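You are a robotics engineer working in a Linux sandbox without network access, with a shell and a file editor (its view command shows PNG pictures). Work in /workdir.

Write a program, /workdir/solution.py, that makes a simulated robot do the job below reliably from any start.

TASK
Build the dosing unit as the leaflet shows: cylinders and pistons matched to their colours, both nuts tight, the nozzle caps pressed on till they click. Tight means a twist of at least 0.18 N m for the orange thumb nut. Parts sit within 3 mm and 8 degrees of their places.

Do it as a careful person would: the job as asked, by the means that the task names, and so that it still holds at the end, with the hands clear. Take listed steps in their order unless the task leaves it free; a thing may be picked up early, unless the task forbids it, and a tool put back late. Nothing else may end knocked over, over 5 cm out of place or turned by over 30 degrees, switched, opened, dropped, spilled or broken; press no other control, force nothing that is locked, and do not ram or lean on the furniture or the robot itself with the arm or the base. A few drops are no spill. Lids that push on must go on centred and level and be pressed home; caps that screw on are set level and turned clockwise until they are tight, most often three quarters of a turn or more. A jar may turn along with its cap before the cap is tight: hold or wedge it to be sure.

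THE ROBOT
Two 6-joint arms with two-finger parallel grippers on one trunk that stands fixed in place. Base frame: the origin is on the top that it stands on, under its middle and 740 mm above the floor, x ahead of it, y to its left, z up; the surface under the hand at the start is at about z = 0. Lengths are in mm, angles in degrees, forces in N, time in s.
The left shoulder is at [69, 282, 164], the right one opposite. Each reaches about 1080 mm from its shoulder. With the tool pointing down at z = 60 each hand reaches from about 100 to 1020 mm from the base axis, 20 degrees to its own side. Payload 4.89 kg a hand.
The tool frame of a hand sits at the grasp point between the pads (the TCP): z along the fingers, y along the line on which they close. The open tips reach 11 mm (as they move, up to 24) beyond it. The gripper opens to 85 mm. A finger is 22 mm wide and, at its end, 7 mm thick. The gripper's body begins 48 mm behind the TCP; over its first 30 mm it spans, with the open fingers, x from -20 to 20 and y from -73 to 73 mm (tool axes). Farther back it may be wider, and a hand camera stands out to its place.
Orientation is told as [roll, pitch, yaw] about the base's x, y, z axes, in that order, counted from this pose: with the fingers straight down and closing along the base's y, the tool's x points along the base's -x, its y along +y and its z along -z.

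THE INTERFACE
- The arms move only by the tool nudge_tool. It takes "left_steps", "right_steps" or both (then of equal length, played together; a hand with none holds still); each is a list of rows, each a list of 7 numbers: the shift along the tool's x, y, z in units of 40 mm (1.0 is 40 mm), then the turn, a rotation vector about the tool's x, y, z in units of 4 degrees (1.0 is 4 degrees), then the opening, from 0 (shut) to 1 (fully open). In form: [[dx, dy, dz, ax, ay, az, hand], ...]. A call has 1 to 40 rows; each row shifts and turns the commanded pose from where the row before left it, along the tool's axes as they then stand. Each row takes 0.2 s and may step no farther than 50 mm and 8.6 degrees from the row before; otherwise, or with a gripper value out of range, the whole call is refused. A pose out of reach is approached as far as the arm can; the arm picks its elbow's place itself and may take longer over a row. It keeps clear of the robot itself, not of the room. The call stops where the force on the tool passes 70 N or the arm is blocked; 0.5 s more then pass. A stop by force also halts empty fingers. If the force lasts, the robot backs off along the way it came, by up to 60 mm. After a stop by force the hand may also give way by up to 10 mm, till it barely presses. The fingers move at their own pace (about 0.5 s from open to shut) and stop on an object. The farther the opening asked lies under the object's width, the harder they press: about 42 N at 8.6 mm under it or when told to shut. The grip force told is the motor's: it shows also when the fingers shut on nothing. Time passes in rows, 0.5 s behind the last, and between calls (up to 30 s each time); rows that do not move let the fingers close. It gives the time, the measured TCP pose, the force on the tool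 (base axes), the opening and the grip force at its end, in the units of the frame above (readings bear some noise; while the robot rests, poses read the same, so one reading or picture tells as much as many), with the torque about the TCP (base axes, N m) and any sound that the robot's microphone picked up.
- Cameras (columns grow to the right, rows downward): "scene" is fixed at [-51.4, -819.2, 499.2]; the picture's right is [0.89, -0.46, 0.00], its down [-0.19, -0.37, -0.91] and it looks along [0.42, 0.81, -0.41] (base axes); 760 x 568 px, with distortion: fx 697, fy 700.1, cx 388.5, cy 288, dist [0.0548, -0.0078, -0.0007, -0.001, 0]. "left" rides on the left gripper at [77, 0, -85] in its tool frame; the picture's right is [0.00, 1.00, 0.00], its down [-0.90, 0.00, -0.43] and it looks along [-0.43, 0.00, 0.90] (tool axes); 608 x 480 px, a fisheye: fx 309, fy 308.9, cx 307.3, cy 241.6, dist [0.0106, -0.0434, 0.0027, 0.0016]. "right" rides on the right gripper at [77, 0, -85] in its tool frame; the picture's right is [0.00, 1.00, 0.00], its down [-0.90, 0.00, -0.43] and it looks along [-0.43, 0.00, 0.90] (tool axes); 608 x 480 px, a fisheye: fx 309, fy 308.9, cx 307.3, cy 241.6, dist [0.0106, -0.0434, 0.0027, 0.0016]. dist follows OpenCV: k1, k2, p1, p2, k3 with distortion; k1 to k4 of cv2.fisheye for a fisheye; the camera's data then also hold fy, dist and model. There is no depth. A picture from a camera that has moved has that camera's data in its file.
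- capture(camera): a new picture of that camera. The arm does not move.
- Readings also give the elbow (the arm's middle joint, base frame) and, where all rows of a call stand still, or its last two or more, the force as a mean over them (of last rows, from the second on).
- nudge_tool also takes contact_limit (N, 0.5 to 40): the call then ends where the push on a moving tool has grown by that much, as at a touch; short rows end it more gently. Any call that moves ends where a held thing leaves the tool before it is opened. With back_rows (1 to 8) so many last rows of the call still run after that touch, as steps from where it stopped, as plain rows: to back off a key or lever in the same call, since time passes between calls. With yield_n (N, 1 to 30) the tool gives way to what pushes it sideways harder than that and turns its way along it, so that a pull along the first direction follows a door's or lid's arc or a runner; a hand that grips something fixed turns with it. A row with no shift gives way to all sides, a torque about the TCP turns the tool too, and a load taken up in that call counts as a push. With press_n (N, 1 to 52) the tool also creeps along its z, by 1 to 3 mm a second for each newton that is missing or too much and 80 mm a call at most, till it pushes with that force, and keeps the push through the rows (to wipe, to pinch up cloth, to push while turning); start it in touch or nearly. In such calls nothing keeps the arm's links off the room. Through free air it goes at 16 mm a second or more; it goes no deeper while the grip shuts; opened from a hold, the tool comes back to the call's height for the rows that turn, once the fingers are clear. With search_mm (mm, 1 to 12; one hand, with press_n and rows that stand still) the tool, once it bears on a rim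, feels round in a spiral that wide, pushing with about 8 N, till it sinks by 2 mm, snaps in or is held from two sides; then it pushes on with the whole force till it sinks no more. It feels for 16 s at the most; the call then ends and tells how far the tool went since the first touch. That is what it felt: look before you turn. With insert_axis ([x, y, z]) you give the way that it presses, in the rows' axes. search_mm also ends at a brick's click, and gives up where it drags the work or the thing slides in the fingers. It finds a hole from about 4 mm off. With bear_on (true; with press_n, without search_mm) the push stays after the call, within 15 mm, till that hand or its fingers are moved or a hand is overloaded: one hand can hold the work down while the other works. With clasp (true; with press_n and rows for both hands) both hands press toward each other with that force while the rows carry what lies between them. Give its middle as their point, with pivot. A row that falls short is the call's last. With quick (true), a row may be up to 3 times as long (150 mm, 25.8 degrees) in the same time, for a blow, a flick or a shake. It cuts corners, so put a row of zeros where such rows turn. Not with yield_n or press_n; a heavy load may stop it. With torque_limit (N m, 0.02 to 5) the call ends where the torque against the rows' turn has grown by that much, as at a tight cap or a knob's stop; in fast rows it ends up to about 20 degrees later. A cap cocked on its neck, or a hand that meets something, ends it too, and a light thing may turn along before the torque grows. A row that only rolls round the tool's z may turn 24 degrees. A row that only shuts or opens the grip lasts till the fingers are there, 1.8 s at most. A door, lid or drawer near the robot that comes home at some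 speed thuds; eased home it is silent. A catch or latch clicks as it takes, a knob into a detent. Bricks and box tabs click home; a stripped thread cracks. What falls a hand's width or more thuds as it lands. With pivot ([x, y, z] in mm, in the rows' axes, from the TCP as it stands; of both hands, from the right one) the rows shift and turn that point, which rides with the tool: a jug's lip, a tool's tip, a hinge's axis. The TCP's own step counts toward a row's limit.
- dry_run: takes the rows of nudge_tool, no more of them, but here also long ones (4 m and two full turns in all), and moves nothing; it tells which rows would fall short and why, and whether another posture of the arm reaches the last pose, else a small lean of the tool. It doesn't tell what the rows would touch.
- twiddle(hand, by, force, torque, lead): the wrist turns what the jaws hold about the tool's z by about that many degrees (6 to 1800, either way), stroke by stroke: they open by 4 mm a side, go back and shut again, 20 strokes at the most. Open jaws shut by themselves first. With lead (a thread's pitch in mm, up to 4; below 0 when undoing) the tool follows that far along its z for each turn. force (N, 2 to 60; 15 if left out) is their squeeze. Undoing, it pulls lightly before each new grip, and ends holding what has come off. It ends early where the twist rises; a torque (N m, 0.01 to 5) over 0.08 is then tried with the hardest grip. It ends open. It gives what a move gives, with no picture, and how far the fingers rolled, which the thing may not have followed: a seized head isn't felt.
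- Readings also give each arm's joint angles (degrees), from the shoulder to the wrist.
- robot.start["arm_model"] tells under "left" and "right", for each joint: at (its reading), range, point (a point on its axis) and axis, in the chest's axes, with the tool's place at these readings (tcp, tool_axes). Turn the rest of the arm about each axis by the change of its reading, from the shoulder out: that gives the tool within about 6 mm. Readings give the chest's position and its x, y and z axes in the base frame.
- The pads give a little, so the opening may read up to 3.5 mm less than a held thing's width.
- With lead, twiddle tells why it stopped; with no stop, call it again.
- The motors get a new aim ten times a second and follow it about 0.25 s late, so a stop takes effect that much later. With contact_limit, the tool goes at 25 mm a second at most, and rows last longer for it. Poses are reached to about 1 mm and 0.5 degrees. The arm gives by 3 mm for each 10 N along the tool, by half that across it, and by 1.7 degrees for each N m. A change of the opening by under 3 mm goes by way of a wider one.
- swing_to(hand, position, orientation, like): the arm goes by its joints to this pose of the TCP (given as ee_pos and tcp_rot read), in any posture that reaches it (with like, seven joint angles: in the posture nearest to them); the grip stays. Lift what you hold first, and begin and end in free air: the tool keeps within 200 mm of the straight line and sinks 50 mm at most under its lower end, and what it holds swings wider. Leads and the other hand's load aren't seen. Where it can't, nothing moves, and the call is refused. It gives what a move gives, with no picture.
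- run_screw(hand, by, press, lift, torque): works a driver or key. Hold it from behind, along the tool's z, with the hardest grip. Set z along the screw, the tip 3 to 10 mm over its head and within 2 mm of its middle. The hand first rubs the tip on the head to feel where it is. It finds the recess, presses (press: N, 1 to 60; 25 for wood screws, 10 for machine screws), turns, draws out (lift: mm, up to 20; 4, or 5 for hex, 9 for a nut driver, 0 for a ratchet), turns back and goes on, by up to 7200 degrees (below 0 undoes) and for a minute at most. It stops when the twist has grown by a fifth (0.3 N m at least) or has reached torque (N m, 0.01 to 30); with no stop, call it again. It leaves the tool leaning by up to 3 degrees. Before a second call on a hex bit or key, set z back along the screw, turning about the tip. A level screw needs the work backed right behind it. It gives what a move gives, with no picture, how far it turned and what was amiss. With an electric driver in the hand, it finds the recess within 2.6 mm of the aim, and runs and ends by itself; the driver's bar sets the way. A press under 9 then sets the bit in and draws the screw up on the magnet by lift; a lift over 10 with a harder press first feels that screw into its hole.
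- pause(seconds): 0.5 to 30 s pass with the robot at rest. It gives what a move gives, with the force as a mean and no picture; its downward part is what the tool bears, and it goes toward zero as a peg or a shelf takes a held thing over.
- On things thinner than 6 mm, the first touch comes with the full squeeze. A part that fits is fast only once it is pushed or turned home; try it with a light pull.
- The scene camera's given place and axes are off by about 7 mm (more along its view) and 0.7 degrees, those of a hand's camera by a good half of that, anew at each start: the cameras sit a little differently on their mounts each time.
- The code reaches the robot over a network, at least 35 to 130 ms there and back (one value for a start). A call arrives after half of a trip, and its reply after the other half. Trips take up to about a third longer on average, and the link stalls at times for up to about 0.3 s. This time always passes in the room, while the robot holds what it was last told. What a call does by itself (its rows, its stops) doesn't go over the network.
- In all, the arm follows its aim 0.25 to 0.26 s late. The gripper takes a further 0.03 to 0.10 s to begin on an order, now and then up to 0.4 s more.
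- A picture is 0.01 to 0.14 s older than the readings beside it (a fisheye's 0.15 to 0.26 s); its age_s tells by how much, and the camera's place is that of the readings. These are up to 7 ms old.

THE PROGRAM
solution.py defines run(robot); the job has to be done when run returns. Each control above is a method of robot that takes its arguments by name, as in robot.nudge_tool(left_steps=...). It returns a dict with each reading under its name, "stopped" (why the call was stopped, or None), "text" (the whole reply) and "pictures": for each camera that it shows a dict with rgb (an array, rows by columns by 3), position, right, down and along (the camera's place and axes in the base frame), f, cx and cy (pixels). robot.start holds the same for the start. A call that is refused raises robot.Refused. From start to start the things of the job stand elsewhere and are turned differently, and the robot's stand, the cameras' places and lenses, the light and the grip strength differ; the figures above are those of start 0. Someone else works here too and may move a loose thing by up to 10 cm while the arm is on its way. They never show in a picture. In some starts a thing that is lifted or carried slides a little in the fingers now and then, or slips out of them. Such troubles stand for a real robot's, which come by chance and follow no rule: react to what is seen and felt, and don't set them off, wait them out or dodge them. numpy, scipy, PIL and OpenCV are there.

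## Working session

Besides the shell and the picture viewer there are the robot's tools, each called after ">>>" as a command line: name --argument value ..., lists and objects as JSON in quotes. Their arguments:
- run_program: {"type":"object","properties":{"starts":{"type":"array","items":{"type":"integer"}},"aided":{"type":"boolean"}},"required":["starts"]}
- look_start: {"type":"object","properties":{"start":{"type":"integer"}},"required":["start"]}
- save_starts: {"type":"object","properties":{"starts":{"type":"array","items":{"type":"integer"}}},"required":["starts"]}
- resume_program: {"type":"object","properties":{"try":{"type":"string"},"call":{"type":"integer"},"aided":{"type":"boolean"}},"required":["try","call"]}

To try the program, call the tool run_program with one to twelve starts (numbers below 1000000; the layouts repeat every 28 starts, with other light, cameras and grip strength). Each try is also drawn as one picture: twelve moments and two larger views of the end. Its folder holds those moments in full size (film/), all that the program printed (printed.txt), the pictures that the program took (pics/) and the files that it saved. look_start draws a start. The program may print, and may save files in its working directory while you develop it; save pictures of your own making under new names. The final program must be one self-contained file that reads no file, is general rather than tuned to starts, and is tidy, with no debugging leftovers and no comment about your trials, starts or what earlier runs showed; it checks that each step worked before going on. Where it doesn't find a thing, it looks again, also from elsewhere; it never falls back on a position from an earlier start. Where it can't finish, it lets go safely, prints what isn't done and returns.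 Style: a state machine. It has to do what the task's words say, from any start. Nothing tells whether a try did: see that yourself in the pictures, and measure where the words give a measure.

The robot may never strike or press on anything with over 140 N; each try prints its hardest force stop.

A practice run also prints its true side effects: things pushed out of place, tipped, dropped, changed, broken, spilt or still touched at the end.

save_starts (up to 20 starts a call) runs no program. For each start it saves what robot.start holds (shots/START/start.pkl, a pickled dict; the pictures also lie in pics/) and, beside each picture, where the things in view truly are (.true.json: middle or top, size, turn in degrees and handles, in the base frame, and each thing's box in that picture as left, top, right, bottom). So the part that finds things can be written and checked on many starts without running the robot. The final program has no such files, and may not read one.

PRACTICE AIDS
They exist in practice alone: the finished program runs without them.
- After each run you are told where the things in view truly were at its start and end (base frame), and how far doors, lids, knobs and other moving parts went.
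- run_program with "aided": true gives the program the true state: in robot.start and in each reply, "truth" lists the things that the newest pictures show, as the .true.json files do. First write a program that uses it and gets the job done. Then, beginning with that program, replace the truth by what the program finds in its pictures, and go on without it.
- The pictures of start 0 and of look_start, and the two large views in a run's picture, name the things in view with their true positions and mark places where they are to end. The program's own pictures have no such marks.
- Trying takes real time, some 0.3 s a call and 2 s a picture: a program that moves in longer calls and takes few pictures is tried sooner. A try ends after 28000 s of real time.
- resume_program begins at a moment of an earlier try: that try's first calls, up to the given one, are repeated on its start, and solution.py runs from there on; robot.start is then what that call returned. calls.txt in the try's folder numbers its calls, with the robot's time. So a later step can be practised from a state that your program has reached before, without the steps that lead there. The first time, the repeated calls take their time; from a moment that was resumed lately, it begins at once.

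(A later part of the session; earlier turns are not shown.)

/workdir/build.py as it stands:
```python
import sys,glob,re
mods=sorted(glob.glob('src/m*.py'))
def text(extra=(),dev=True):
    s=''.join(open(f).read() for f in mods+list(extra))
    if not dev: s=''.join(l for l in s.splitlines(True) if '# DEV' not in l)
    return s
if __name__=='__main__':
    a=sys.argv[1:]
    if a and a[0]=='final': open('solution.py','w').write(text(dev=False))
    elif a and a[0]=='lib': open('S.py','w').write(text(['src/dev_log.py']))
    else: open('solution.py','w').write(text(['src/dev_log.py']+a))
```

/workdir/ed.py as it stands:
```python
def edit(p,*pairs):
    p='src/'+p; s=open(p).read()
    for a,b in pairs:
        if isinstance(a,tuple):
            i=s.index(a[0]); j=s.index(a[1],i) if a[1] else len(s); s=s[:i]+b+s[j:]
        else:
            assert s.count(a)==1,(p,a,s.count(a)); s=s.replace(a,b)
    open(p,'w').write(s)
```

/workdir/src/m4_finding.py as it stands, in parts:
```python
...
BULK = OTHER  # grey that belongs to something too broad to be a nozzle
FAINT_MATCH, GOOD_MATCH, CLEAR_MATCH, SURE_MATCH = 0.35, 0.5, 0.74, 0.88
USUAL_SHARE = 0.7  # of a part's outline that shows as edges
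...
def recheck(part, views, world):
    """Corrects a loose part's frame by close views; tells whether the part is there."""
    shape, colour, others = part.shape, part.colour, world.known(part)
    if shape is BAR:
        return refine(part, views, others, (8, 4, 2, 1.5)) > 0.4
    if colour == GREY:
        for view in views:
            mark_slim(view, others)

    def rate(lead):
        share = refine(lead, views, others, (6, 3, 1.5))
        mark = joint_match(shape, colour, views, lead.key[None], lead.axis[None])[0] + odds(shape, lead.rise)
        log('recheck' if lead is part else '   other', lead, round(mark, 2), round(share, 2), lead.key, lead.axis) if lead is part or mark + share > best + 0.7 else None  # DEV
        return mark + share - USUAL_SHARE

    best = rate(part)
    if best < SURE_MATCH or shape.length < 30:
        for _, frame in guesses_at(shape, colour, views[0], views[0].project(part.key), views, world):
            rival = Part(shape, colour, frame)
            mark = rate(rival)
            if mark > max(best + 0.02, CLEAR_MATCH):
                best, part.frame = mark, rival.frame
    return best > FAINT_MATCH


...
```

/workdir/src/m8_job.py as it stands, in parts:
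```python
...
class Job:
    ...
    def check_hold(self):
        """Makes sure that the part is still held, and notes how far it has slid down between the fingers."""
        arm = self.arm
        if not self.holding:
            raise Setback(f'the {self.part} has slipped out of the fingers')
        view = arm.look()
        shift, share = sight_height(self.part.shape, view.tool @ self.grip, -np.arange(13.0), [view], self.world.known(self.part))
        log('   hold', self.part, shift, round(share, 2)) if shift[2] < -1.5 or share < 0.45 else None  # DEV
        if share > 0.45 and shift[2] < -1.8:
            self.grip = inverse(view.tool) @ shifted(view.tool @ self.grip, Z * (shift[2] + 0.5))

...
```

```bash
cd /workdir && cat src/m7_planning.py
```

```text
# ---------------------------------------------------------------- keeping clear

LEAST_CLEARANCE, AMPLE = 1.2, 20.0
HOVER = 50.0  # how far above a grip the hand waits and looks
SIDES = {'left': 'right', 'right': 'left'}  # each with the other
OPEN_HAND = np.r_[finger_spheres(FULL_GAP)[::5] + [0, 0, 0, 13], HAND_BODY]  # the hand as the robot itself reckons it
TRUNK_SOLIDS = Solids(TRUNK)


def sphere_gap(first, second):
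    return (norm(first[:, None, :3] - second[None, :, :3]) - first[:, 3, None] - second[:, 3]).min()


def arm_spheres(side, joints):
    return np.r_[link_spheres(side, joints), carry_spheres(tool_pose(side, joints), OPEN_HAND)]


class Room:
    """All that one arm has to keep clear of, with the other arm at some joint angles."""

    def __init__(self, side, solids, other_joints):
        self.side, self.solids, self.other = side, Solids(solids), arm_spheres(SIDES[side], other_joints)

    def clearance(self, tool, gap, load=None):
        """How freely the arm stands with its tool here; load is what it holds, as spheres in the tool's frame."""
        joints = solve_joints(self.side, tool)
        if joints is None:
            return -np.inf
        fingers, body = carry_spheres(tool, finger_spheres(round(gap))), carry_spheres(tool, HAND_BODY)
        links = link_spheres(self.side, joints)
        heights = [(spheres[:, 2] - spheres[:, 3]).min() for spheres in (fingers, body, links)]
        least = min(AMPLE, 8 * (heights[0] - 0.7), heights[1] - 10, heights[2] - 15)
        for spheres, reserve in ((fingers, 0), (body, 3), (links[6:], 8)):
            if least > 0:
                least = min(least, self.solids.clearance(spheres, AMPLE + reserve) - reserve)
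        if load is not None:
            load = carry_spheres(tool, load)
            least = min(least, self.solids.clearance(load), (load[:, 2] - load[:, 3]).min(), sphere_gap(load, links[:14]))
        return min(least, 3 * self.leeway(tool, links)) if least > 0 or load is not None else least

    def leeway(self, tool, links):
        """How far the arm is from where the robot would stop it to keep clear of itself."""
        hand = carry_spheres(tool, OPEN_HAND)
        return min(TRUNK_SOLIDS.clearance(hand), sphere_gap(hand, links[:14]) - 13, sphere_gap(hand, links[14:19]) - 25,
                   sphere_gap(links[22:], links[:10]) - 18, sphere_gap(np.r_[hand, links[6:]], self.other) - 26)

    def shaft(self, tool, gap):
        """The least clearance on the way down to a tool pose."""
        least = AMPLE
        for height in (0, 12, 28, HOVER + 10):
            if least > 0:
                least = min(least, self.clearance(shifted(tool, Z * height), gap))
        return least

    def route(self, start, goal, gap, load=None):
        """Joint angles by way of which the arm gets freely from one tool pose to another; None if there are none."""
        first, last = (solve_joints(self.side, tool, slack=4) for tool in (start, goal))
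        if first is None or last is None:
            return None
        ends = [(tool[:3, 3], max(-30, self.clearance(tool, gap, load))) for tool in (start, goal)]

        def is_free(one, other):
            count = 2 + int(np.abs(other - one) @ [0.8, 0.8, 0.6, 0.35, 0.3, 0.15])
            for share in sorted(np.arange(1, count + 1) / count, key=lambda share: (share * 7.3) % 1):
                tool = tool_pose(self.side, one + share * (other - one))
                needed = min(AMPLE - 5, *(room - 1 + 0.1 * norm(tool[:3, 3] - place) for place, room in ends))
                if self.clearance(tool, gap, load) < needed:
                    return False
            return True

        def detours():
            yield []
            for height in (110, 150, 200, 260, 330, 400):
                raised = [solve_joints(self.side, shifted(tool, Z * max(0, height - tool[2, 3]))) for tool in (start, goal)]
                if all(joints is not None for joints in raised):
                    yield raised
            random = np.random.default_rng(0)
            for _ in range(150):
                raised = [solve_joints(self.side, shifted(tool, Z * random.uniform(0, 200) + random.normal(0, 25, 3)))
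                          for tool in (start, goal)]
                middle = first + random.uniform(0.2, 0.8) * (last - first) + random.normal([0, -10, -10, 0, 0, 0], 20)
                if all(joints is not None for joints in raised):
                    yield [raised[0], middle.clip(JOINT_LOW + 1, JOINT_HIGH - 1), raised[1]]

        for detour in detours():
            stations = [first, *detour, last]
            if all(is_free(*pair) for pair in zip(stations, stations[1:])):
                return stations
        return None


# ---------------------------------------------------------------- choosing a grip

# A hold: the tool's axes and the gripped point in the part's frame, how far the pads reach past that
# point, and how far it lies beside their middle. With a depth under 0 they end short of the point.
Hold = collections.namedtuple('Hold', 'axes point width depth aside cost')
Seat = collections.namedtuple('Seat', 'mouth home drop push')
Target = collections.namedtuple('Target', 'frame mouth drop push')
Plan = collections.namedtuple('Plan', 'cost part side park hold turn pick_gap target place_gap lift')

PAD = lattice(np.linspace(-11, 11, 45), [0], np.linspace(-36, 0, 73))
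SLANTS = [0] + [sign * slant for slant in (15, 25, 35, 45, 55, 65, 75, 90, 105, 115, 135, 155) for sign in (1, -1)] + [180]


def slant_axes(slant):
    """The axes of a tool that grips across a part's z and comes at this angle to it."""
    return rotation(-Y * slant) @ np.diag([1.0, -1, -1])


def side_holds(height, width, depth, slants=SLANTS, cost=0):
    return [Hold(slant_axes(slant), Z * height, width, depth, 0, cost) for slant in slants]


HOLDS = {CYLINDER: side_holds(47, 29.8, 10), PISTON: side_holds(56, 21.8, 8), NUT: side_holds(11.5, 28, 7.5),
         CAP: side_holds(8, 16, 5.8), NOZZLE: side_holds(42, 16, 6.3),
         BAR: [Hold(rotation(Z * 90) @ slant_axes(slant), np.array([0, y, 4]), 26, 7, 0, abs(y) / 8)
               for y in (0, 27, -27, 48, -48) for slant in (0, 20, -20)]}

# Holds that get a nozzle out of a corner: by its needle, its stub, an end or the top of its body, or lengthwise.
RESCUE_HOLDS = [*side_holds(21, 4, 5.5, (75, -75, 90, -90, 105, -105), 4), *side_holds(63, 7.8, 6.3, (90, -90), 6),
                *(hold for height in (29, 33, 37, 52) for depth, cost in ((6.3, 2), (2.3, 10))
                  for hold in side_holds(height, 16, depth, (90, -90), cost)),
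                *(Hold(np.transpose([-Y * sign, Z * sign, -X]), Z * 42, 16, -4.6, aside, 10)
                  for sign in (1, -1) for aside in (0, 5, -5))]

# The height of a part's lower end where it meets its place and when it is home, how far above
# that it may be let go, and the hardest push (N) on its way in.
SEATS = {CYLINDER: Seat(PLATE_TOP, 12, 4, 15), PISTON: Seat(68, 22, 12, 12), BAR: Seat(STUD_TOP, POST_TOP, 0, 18),
         NUT: Seat(STUD_TOP, 95, 0, 8), NOZZLE: Seat(RAIL_TOP, 32, 15, 14), CAP: Seat(91, 82.3, 0, 18)}


def turns(shape, rolls=(0,)):
    """The turns of a part's frame that leave the part as it is; the bar may also be rolled a little."""
    if shape is not BAR:
        return [pose(axes=rotation(Z * spin)) for spin in range(0, 360, 15)]
    return [pose(Z * shape.key_height, rotation(Z * spin) @ rotation(Y * roll)) @ pose(-Z * shape.key_height)
            for spin in (0, 180) for roll in rolls]


def grip_pose(frame, hold):
    """The tool's pose for a hold on the part in this frame."""
    axes, point = frame[:3, :3] @ hold.axes, carry(frame, hold.point)
    on_pad = np.array([hold.aside, 0, -hold.depth])
    if hold.depth > 0:
        heights = PAD @ axes[2]
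        misses = np.abs(heights - heights.min() - max(1, min(hold.depth, point[2] - 1.8)))
        on_pad = PAD[misses < misses.min() + 0.6].mean(0)
    return pose(point - axes @ (on_pad + Z * finger_reach(hold.width)), axes)


def lean(axes):
    """A cost for a tool that does not point down; inf if it can't work so."""
    if axes[2, 2] > -0.3 or abs(axes[2, 1]) > 0.3:
        return np.inf
    return (angle_between(axes[:, 2], -Z) / 20) ** 2 + 40 * abs(axes[2, 1])


def strain(side, tool):
    """A cost for joints near their ends; inf if out of reach."""
    joints = solve_joints(side, tool)
    if joints is None:
        return np.inf
    ends = np.minimum(joints - JOINT_LOW, JOINT_HIGH - joints)
    return abs(joints[5]) / 200 + np.maximum(0, 20 - ends).sum() / 10


def freest(room, options, width, margins, limit):
    """Of some options (cost, tool, ...), the one where open fingers work best, as (cost, gap, tool, ...)."""
    best = None
    options = [(cost + strain(room.side, tool) + (margins[0] - margin) ** 2 / 2, width + 2 * margin, tool, *rest)
               for cost, tool, *rest in options if cost < limit for margin in margins]
    for cost, gap, tool, *rest in sorted(options, key=lambda option: option[0]):
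        if cost + 0.3 > limit:
            break
        clearance = room.shaft(tool, gap)
        cost += max(0, 8 - clearance) ** 2 / 4
        if clearance > LEAST_CLEARANCE and cost < limit:
            limit, best = cost, (cost, gap, tool, *rest)
    return best


def plan_move(part, source, targets, holds, rooms, limit):
    """The best way to take a part from a frame to one of some targets; None if none costs less than limit.

    rooms holds (cost, park, room) for each arm and each place where the other arm may wait.
    """
    sources = [(turn, source @ turn) for turn in turns(part.shape, (0, 8, -8))]
    targets = [target._replace(frame=target.frame @ turn) for target in targets for turn in turns(part.shape)]
    options = []
    for hold in holds:
        picks = [(lean(frame[:3, :3] @ hold.axes), turn, frame) for turn, frame in sources]
        places = [(lean(target.frame[:3, :3] @ hold.axes), target) for target in targets]
        least = [min(option[0] for option in group) for group in (picks, places)]
        options += [(cost + hold.cost + 15 * part.failed.count((room.side, id(hold))), least, park, room, hold, picks, places)
                    for cost, park, room in rooms]
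    best = None
    for cost, least, park, room, hold, picks, places in sorted(options, key=lambda option: option[0] + sum(option[1])):
        if cost + sum(least) + 1 > limit:
            break
        picks = [(leaning, grip_pose(frame, hold), turn) for leaning, turn, frame in picks if leaning < limit]
        pick = freest(room, picks, hold.width, (7, 4, 2.5), limit - cost - least[1])
        if pick is None:
            continue
        pick_cost, pick_gap, tool, turn = pick
        held = inverse(source @ turn) @ tool
        places = [(leaning + lift / 3, shifted(target.frame @ held, Z * lift), target, lift)
                  for leaning, target in places for lift in np.arange(0, target.drop + 1, 3.0)]
        place = freest(room, places, hold.width, (4, 2.5), limit - cost - pick_cost)
        if place is not None:
            place_cost, place_gap, _, target, lift = place
            limit = cost + pick_cost + place_cost
            best = Plan(limit, part, room.side, park, hold, turn, pick_gap, target, place_gap, lift)
    return best


def staging_targets(part, spot):
    """Ways to put a part down at a spot, from which it is a step nearer to standing upright."""
    shape = part.shape
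    if shape is BAR:
        frames = [level_frame(*spot, 0, yaw) for yaw in (0, 45, 90, 135)]
    else:
        stands = part.axis[2] > (0.9 if shape in (NOZZLE, PISTON) else -0.5) and shape is not NOZZLE
        ways = [(0, 90)] if stands else [(turn, shape.lying) for turn in range(0, 360, 90)]
        frames = [resting_frame(shape, np.r_[spot, shape.rest_height(slanted(*way))], *way) for way in ways]
    return [Target(frame, frame[2, 3], 3 * (abs(frame[2, 2]) < 0.5), 4) for frame in frames]


PARKS = [np.array([-36.0, -22, 100, 78, 90, -6]), np.array([-85.0, -15, 93, 78, 90, -6])]
EASY, HARD = 12.0, 35.0  # costs of a plan


def parts_of_unit(base, slots):
    """All parts with their seats, in the leaflet's order."""
    places = ([(shape, colour, 0, slot * PITCH) for shape in (CYLINDER, PISTON) for colour, slot in slots.items()]
              + [(BAR, DARK, 0, 0)] + [(NUT, ORANGE, 0, y) for y in (POST_Y, -POST_Y)]
              + [(shape, colour, RAIL_X, slot * PITCH) for shape, colour in ((NOZZLE, GREY), (CAP, PURPLE)) for slot in (0, 1, -1)])
    return [Part(shape, colour, seat=base @ pose((x, y, SEATS[shape].home))) for shape, colour, x, y in places]


def make_plan(world, parts):
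    """Of some parts, the one that is best brought to its seat next, and how; else one to put down elsewhere first."""
    def rooms(part):
        return [(6 * number + norm(part.key - carry(MIRROR[side], ARM_FOOT)) / 200, park, Room(side, world.solids(part), park))
                for side in SIDES for number, park in enumerate(PARKS)]

    def direct(part, source, limit):
        seat, holds = SEATS[part.shape], HOLDS[part.shape]
        return plan_move(part, source, [Target(part.seat, seat.mouth, seat.drop, seat.push)],
                         holds[:1] if part.shape is NUT else holds, rooms(part), limit)

    best = None
    for part in parts:
        if (best is None or best.cost > EASY) and (part.shape is BAR or is_steady(part.shape, part.rise)):
            best = direct(part, part.frame, best.cost - 2 if best else 2 * HARD) or best
    for part in parts:
        if best is None or best.cost > HARD:
            targets = [target for spot in world.free_spots(part) for target in staging_targets(part, spot)]
            targets = [target for target in targets if direct(part, target.frame, HARD - 10)] or targets * (best is None)
            staging = plan_move(part, part.frame, targets, HOLDS[part.shape] + RESCUE_HOLDS * (part.shape is NOZZLE),
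                                rooms(part), best.cost - 20 if best else 3 * HARD) if targets else None
            if staging:
                return staging
    return best
```

```bash
cd /workdir && sed -n 135,225p src/m3_shapes.py; cat src/m1_camera.py
```

```text
                graze = np.degrees(np.arccos(radius / norm(eye[:2])))
                heights = np.arange(low + 1.5, high - 1, 2.0)[:, None]
                for turn in (graze, -graze):
                    points.append(radius * heading(bearing(eye) + turn) + heights * Z)
                    tangents.append(np.tile(Z, (len(heights), 1)))
        points, tangents = np.concatenate(points), np.concatenate(tangents)
        shows = np.isinf(self.cast(points, unit(eye - points), 0.1)[0])
        return points[shows], tangents[shows]

    def rest_height(self, axes):
        """The height of the key point over a floor that the shape touches."""
        rise = axes[..., 2, None]
        ends = self.discs[:, :2].ravel() - self.key_height
        return (np.repeat(self.discs[:, 2], 2) * np.sqrt(np.clip(1 - rise ** 2, 0, 1)) - ends * rise).max(-1)


CYLINDER = Shape('cylinder', [(0, 1.5, 13.5, GREY), (1.5, 28.3, 14.9, GREY), (28.3, 50, 14.9, PAINT),
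                              (50, 55.8, 14.9, GREY)], 2, 0, [(55.8, 6.5, GREY)])
PISTON = Shape('piston', [(0, 1.5, 4.5, GREY), (1.5, 47, 5.9, GREY), (47, 64.2, 10.9, PAINT), (64.2, 70.3, 3.5, GREY)],
               2, 6.2)
NUT = Shape('nut', [(0, 5.6, 8, GREY), (5.6, 17.8, 13.3, PAINT)], 1, 0, [(17.8, 8.1, GREY), (17.8, 3.1, GREY)])
NOZZLE = Shape('nozzle', [(0, 34, 2, GREY), (34, 50, 7.9, GREY), (50, 59, 3.9, GREY)], 1, 0)
CAP = Shape('cap', [(0, 0.8, 7, PAINT), (0.8, 14.8, 7.8, PAINT), (14.8, 16, 6.4, PAINT)], 1, 0, [(0, 4, DARK)])


class Slab:
    """A dark block with holes (x, y, radius): it lies along its frame's y, with its underside at z = 0."""

    def __init__(self, name, half_width, half_length, thickness, holes):
        self.name, self.radius, self.half_length, self.length, self.holes = name, half_width, half_length, thickness, holes
        self.key_height = thickness / 2
        self.spheres = np.concatenate([beads((x, 5 - half_length, self.key_height), (x, half_length - 5, self.key_height), 7, 23)
                                       for x in (6 - half_width, half_width - 6)])

    def solids(self, frame):
        return [box(frame, (-self.radius, -self.half_length, 0), (self.radius, self.half_length, self.length))]

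    def outline(self, view, frame):
        eye = carry(inverse(frame), view.origin)
        points, tangents = [], []
        for outward, along, half, span in ((X, Y, self.radius, self.half_length - 7), (Y, X, self.half_length, self.radius - 4)):
            steps = np.linspace(-span, span, max(12, int(span / 3)))[:, None]
            for side in (outward, -outward):
                height = 0.3 if eye @ side > half else self.length - 0.3
                points.append(side * half + steps * along + height * Z)
                tangents.append(np.tile(along, (len(steps), 1)))
        for x, y, radius in self.holes:
            rim, outward = circle(np.array([x, y, self.length]), Z, radius, 16)
            points.append(rim)
            tangents.append(np.cross(Z, outward))
        return np.concatenate(points), np.concatenate(tangents)


BAR = Slab('drive bar', 13, 112, 8, [(0, -POST_Y, 4.2), (0, -PITCH, 6), (0, 0, 6), (0, PITCH, 6), (0, POST_Y, 4.2)])
RACK = Slab('rack', 42, 70, 28, [])
BAR_REST = 12.0  # the height at which the bar lies at first


class Part:
    """A part of the unit. Its frame is None while nobody knows where it is."""

    def __init__(self, shape, colour, frame=None, seat=None):
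        self.shape, self.colour, self.frame, self.seat = shape, colour, frame, seat
        self.seated, self.tries = False, 0
        self.near_seat = False  # whether it has been lowered toward its seat
        self.failed = []  # the sides and holds that did not work with it
        self.bumps = []  # solids where the fingers met something on their way to it

    def __str__(self):
        return f'{COLOUR_NAMES[self.colour]} {self.shape.name}' if self.colour in COLOUR_NAMES else self.shape.name

    @property
    def axis(self):
        return self.frame[:3, 2]

    @property
    def rise(self):
        return round(90 - angle_between(self.axis, Z), 1)

    @property
    def key(self):
        return carry(self.frame, Z * self.shape.key_height)

    @property
    def summit(self):
        """A point just over the part's key point."""
        return self.key + Z * min(self.shape.radius, self.shape.length)

    @property
    def solids(self):
        return [] if self.frame is None else self.shape.solids(self.frame)


# ---------------------------------------------------------------- cameras

CAMERA_MOUNT = pose([77.0, 0.0, -85.0], rotation(-Y * 25.5) @ rotation(Z * 90))
MAT, GREY, DARK, YELLOW, GREEN, RED, ORANGE, PURPLE, OTHER, HIDDEN = range(10)
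COLOUR_NAMES = {YELLOW: 'yellow', GREEN: 'green', RED: 'red'}
MAT_TINT = np.array([0.78, 1.0, 1.19])
IMAGE_CIRCLE, PALM_ROW = 308, 410  # pixels: beyond these a picture shows nothing of the room


class Eye:
    """A hand camera: how it sits on its mount, and how it renders colour."""

    def __init__(self):
        self.correction = np.zeros(6)
        self.offsets = []
        self.mat_tint = None

    @property
    def mount(self):
        return CAMERA_MOUNT @ pose(self.correction[:3], rotation(self.correction[3:]))

    def balance(self, rgb):
        """The picture with colour cast and exposure taken out; the blue mat is the reference."""
        sample = rgb[:280:3, ::3].reshape(-1, 3).astype(float) + 1
        sample = sample[(sample[:, 1] > 40) & (sample.max(1) < 254)]
        tints = np.log(sample / sample[:, 1:2])
        if self.mat_tint is None:
            counts, reds, blues = np.histogram2d(tints[:, 0], tints[:, 2], 80, [(-1, 1), (-1, 1)])
            counts = ndimage.gaussian_filter(counts, 1)
            peaks = np.argwhere((counts == ndimage.maximum_filter(counts, 5)) & (counts > 0.3 * counts.max()))
            red, blue = max(peaks, key=lambda peak: peak[1] - peak[0])
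            self.mat_tint = np.median(tints[norm(tints - [reds[red], 0, blues[blue]]) < 0.1], axis=0)
        on_mat = norm(tints - self.mat_tint) < 0.1
        level = np.median(sample[on_mat, 1]) if on_mat.mean() > 0.05 else 120
        return rgb * (MAT_TINT / np.exp(self.mat_tint) * 120 / level).astype(np.float32)


class View:
    """One picture of a hand camera, with the place it was taken from."""

    def __init__(self, eye, picture, tool_reading, gap):
        self.eye, self.gap = eye, gap
        self.focal = np.array([picture['f'], picture['fy']])
        self.middle = np.array([picture['cx'], picture['cy']])
        self.dist = picture['dist']
        axes = np.transpose([picture['right'], picture['down'], picture['along']])
        stated = pose(picture['position'], Rotation.from_matrix(axes).as_matrix())
        self.stated_tool = stated @ inverse(CAMERA_MOUNT)
        turn = rotation_vector(tool_reading[:3, :3] @ self.stated_tool[:3, :3].T)
        eye.offsets.append(np.r_[tool_reading[:3, 3] - self.stated_tool[:3, 3], turn])
        self.image = cv2.GaussianBlur(eye.balance(picture['rgb']), (0, 0), 0.6)
        self.labels = self.classify()
        self.slim = self.girth = None
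        self.update()

    def update(self):
        """Takes over the eye's present calibration."""
        offset = np.median(self.eye.offsets, axis=0)
        self.tool = pose(self.stated_tool[:3, 3] + offset[:3],
                         rotation(offset[3:]) @ self.stated_tool[:3, :3])
        self.frame = self.tool @ self.eye.mount
        self.fingers = self.cover(carry_spheres(self.tool, finger_spheres(round(self.gap))))

    @property
    def origin(self):
        return self.frame[:3, 3]

    def lens_gain(self, off_axis):
        return 1 + sum(k * off_axis ** (2 * n + 2) for n, k in enumerate(self.dist))

    def project(self, points):
        local = (np.asarray(points, float) - self.origin) @ self.frame[:3, :3]
        out = np.hypot(local[..., 0], local[..., 1]) + 1e-9
        off_axis = np.minimum(np.arctan2(out, local[..., 2]), 1.4)
        scale = off_axis * self.lens_gain(off_axis) / out
        return local[..., :2] * scale[..., None] * self.focal + self.middle

    def rays(self, pixels):
        flat = (np.asarray(pixels, float) - self.middle) / self.focal
        out = norm(flat) + 1e-9
        off_axis = out
        for _ in range(6):
            off_axis = out / self.lens_gain(off_axis)
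        local = np.concatenate([flat * (np.sin(off_axis) / out)[..., None],
                                np.cos(off_axis)[..., None]], -1)
        return local @ self.frame[:3, :3].T

    def at_height(self, pixels, height):
        rays = self.rays(pixels)
        return self.origin + rays * ((height - self.origin[2]) / np.minimum(rays[..., 2:], -0.02))

    def labels_at(self, points, labels=None):
        """The label that each point shows with; HIDDEN if a finger is in the way."""
        pixels = np.rint(self.project(points)).astype(int)
        rows, columns = self.labels.shape
        where = np.clip(pixels[..., 1], 0, rows - 1), np.clip(pixels[..., 0], 0, columns - 1)
        beside = np.abs((points - self.tool[:3, 3]) @ self.tool[:3, 1]) > self.gap / 2 + 1
        return np.where(self.fingers[where] & beside, HIDDEN, (self.labels if labels is None else labels)[where])

    def cover(self, spheres):
        """The pixels that some spheres cover."""
        mask = np.zeros(self.labels.shape, np.uint8)
        sizes = self.focal[0] * np.arcsin(np.minimum(spheres[:, 3] / norm(spheres[:, :3] - self.origin), 0.9))
        for pixel, size in zip(self.project(spheres[:, :3]), sizes):
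            cv2.circle(mask, (int(round(pixel[0])), int(round(pixel[1]))), int(size + 2.5), 1, -1)
        return mask > 0

    def classify(self):
        """Gives each pixel the label of its colour."""
        hue, saturation, value = cv2.split(cv2.cvtColor(self.image, cv2.COLOR_RGB2HSV))
        labels = np.full(hue.shape, GREY, np.uint8)
        labels[value < 55] = DARK
        labels[(hue > 190) & (hue < 232) & (saturation > 0.19) & (value > 35)] = MAT
        labels[(hue > 190) & (hue < 232) & (saturation > 0.58) & (value > 35)] = OTHER
        vivid = (saturation > 0.3) & (value > 28)
        for label, low, high in ((RED, 0, 9), (ORANGE, 9, 33), (YELLOW, 33, 70), (GREEN, 90, 175),
                                 (PURPLE, 236, 305), (RED, 330, 361)):
            labels[vivid & (hue >= low) & (hue < high)] = label
        rows, columns = np.indices(labels.shape)
        labels[(np.hypot(columns - self.middle[0], rows - self.middle[1]) > IMAGE_CIRCLE) | (rows > PALM_ROW)] = HIDDEN
        labels[[0, -1]] = labels[:, [0, -1]] = HIDDEN
        return labels
```

```bash
cd /workdir && python3 - <<'E'
from ed import edit
edit('m4_finding.py',("    return best > FAINT_MATCH\n","    return best > SLIGHT_MATCH\n"),
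 ("FAINT_MATCH, GOOD_MATCH, CLEAR_MATCH, SURE_MATCH = 0.35, 0.5, 0.74, 0.88","SLIGHT_MATCH, FAINT_MATCH, GOOD_MATCH, CLEAR_MATCH, SURE_MATCH = 0.2, 0.35, 0.5, 0.74, 0.88"))
edit('m8_job.py',("if share > 0.45 and shift[2] < -1.8:","if share > 0.45 and shift[2] < -2.5:"))
E
python3 build.py lib; python3 build.py src/dev_job.py; python3 -c "import ast;ast.parse(open('solution.py').read())"
```

```text
(no output)
```

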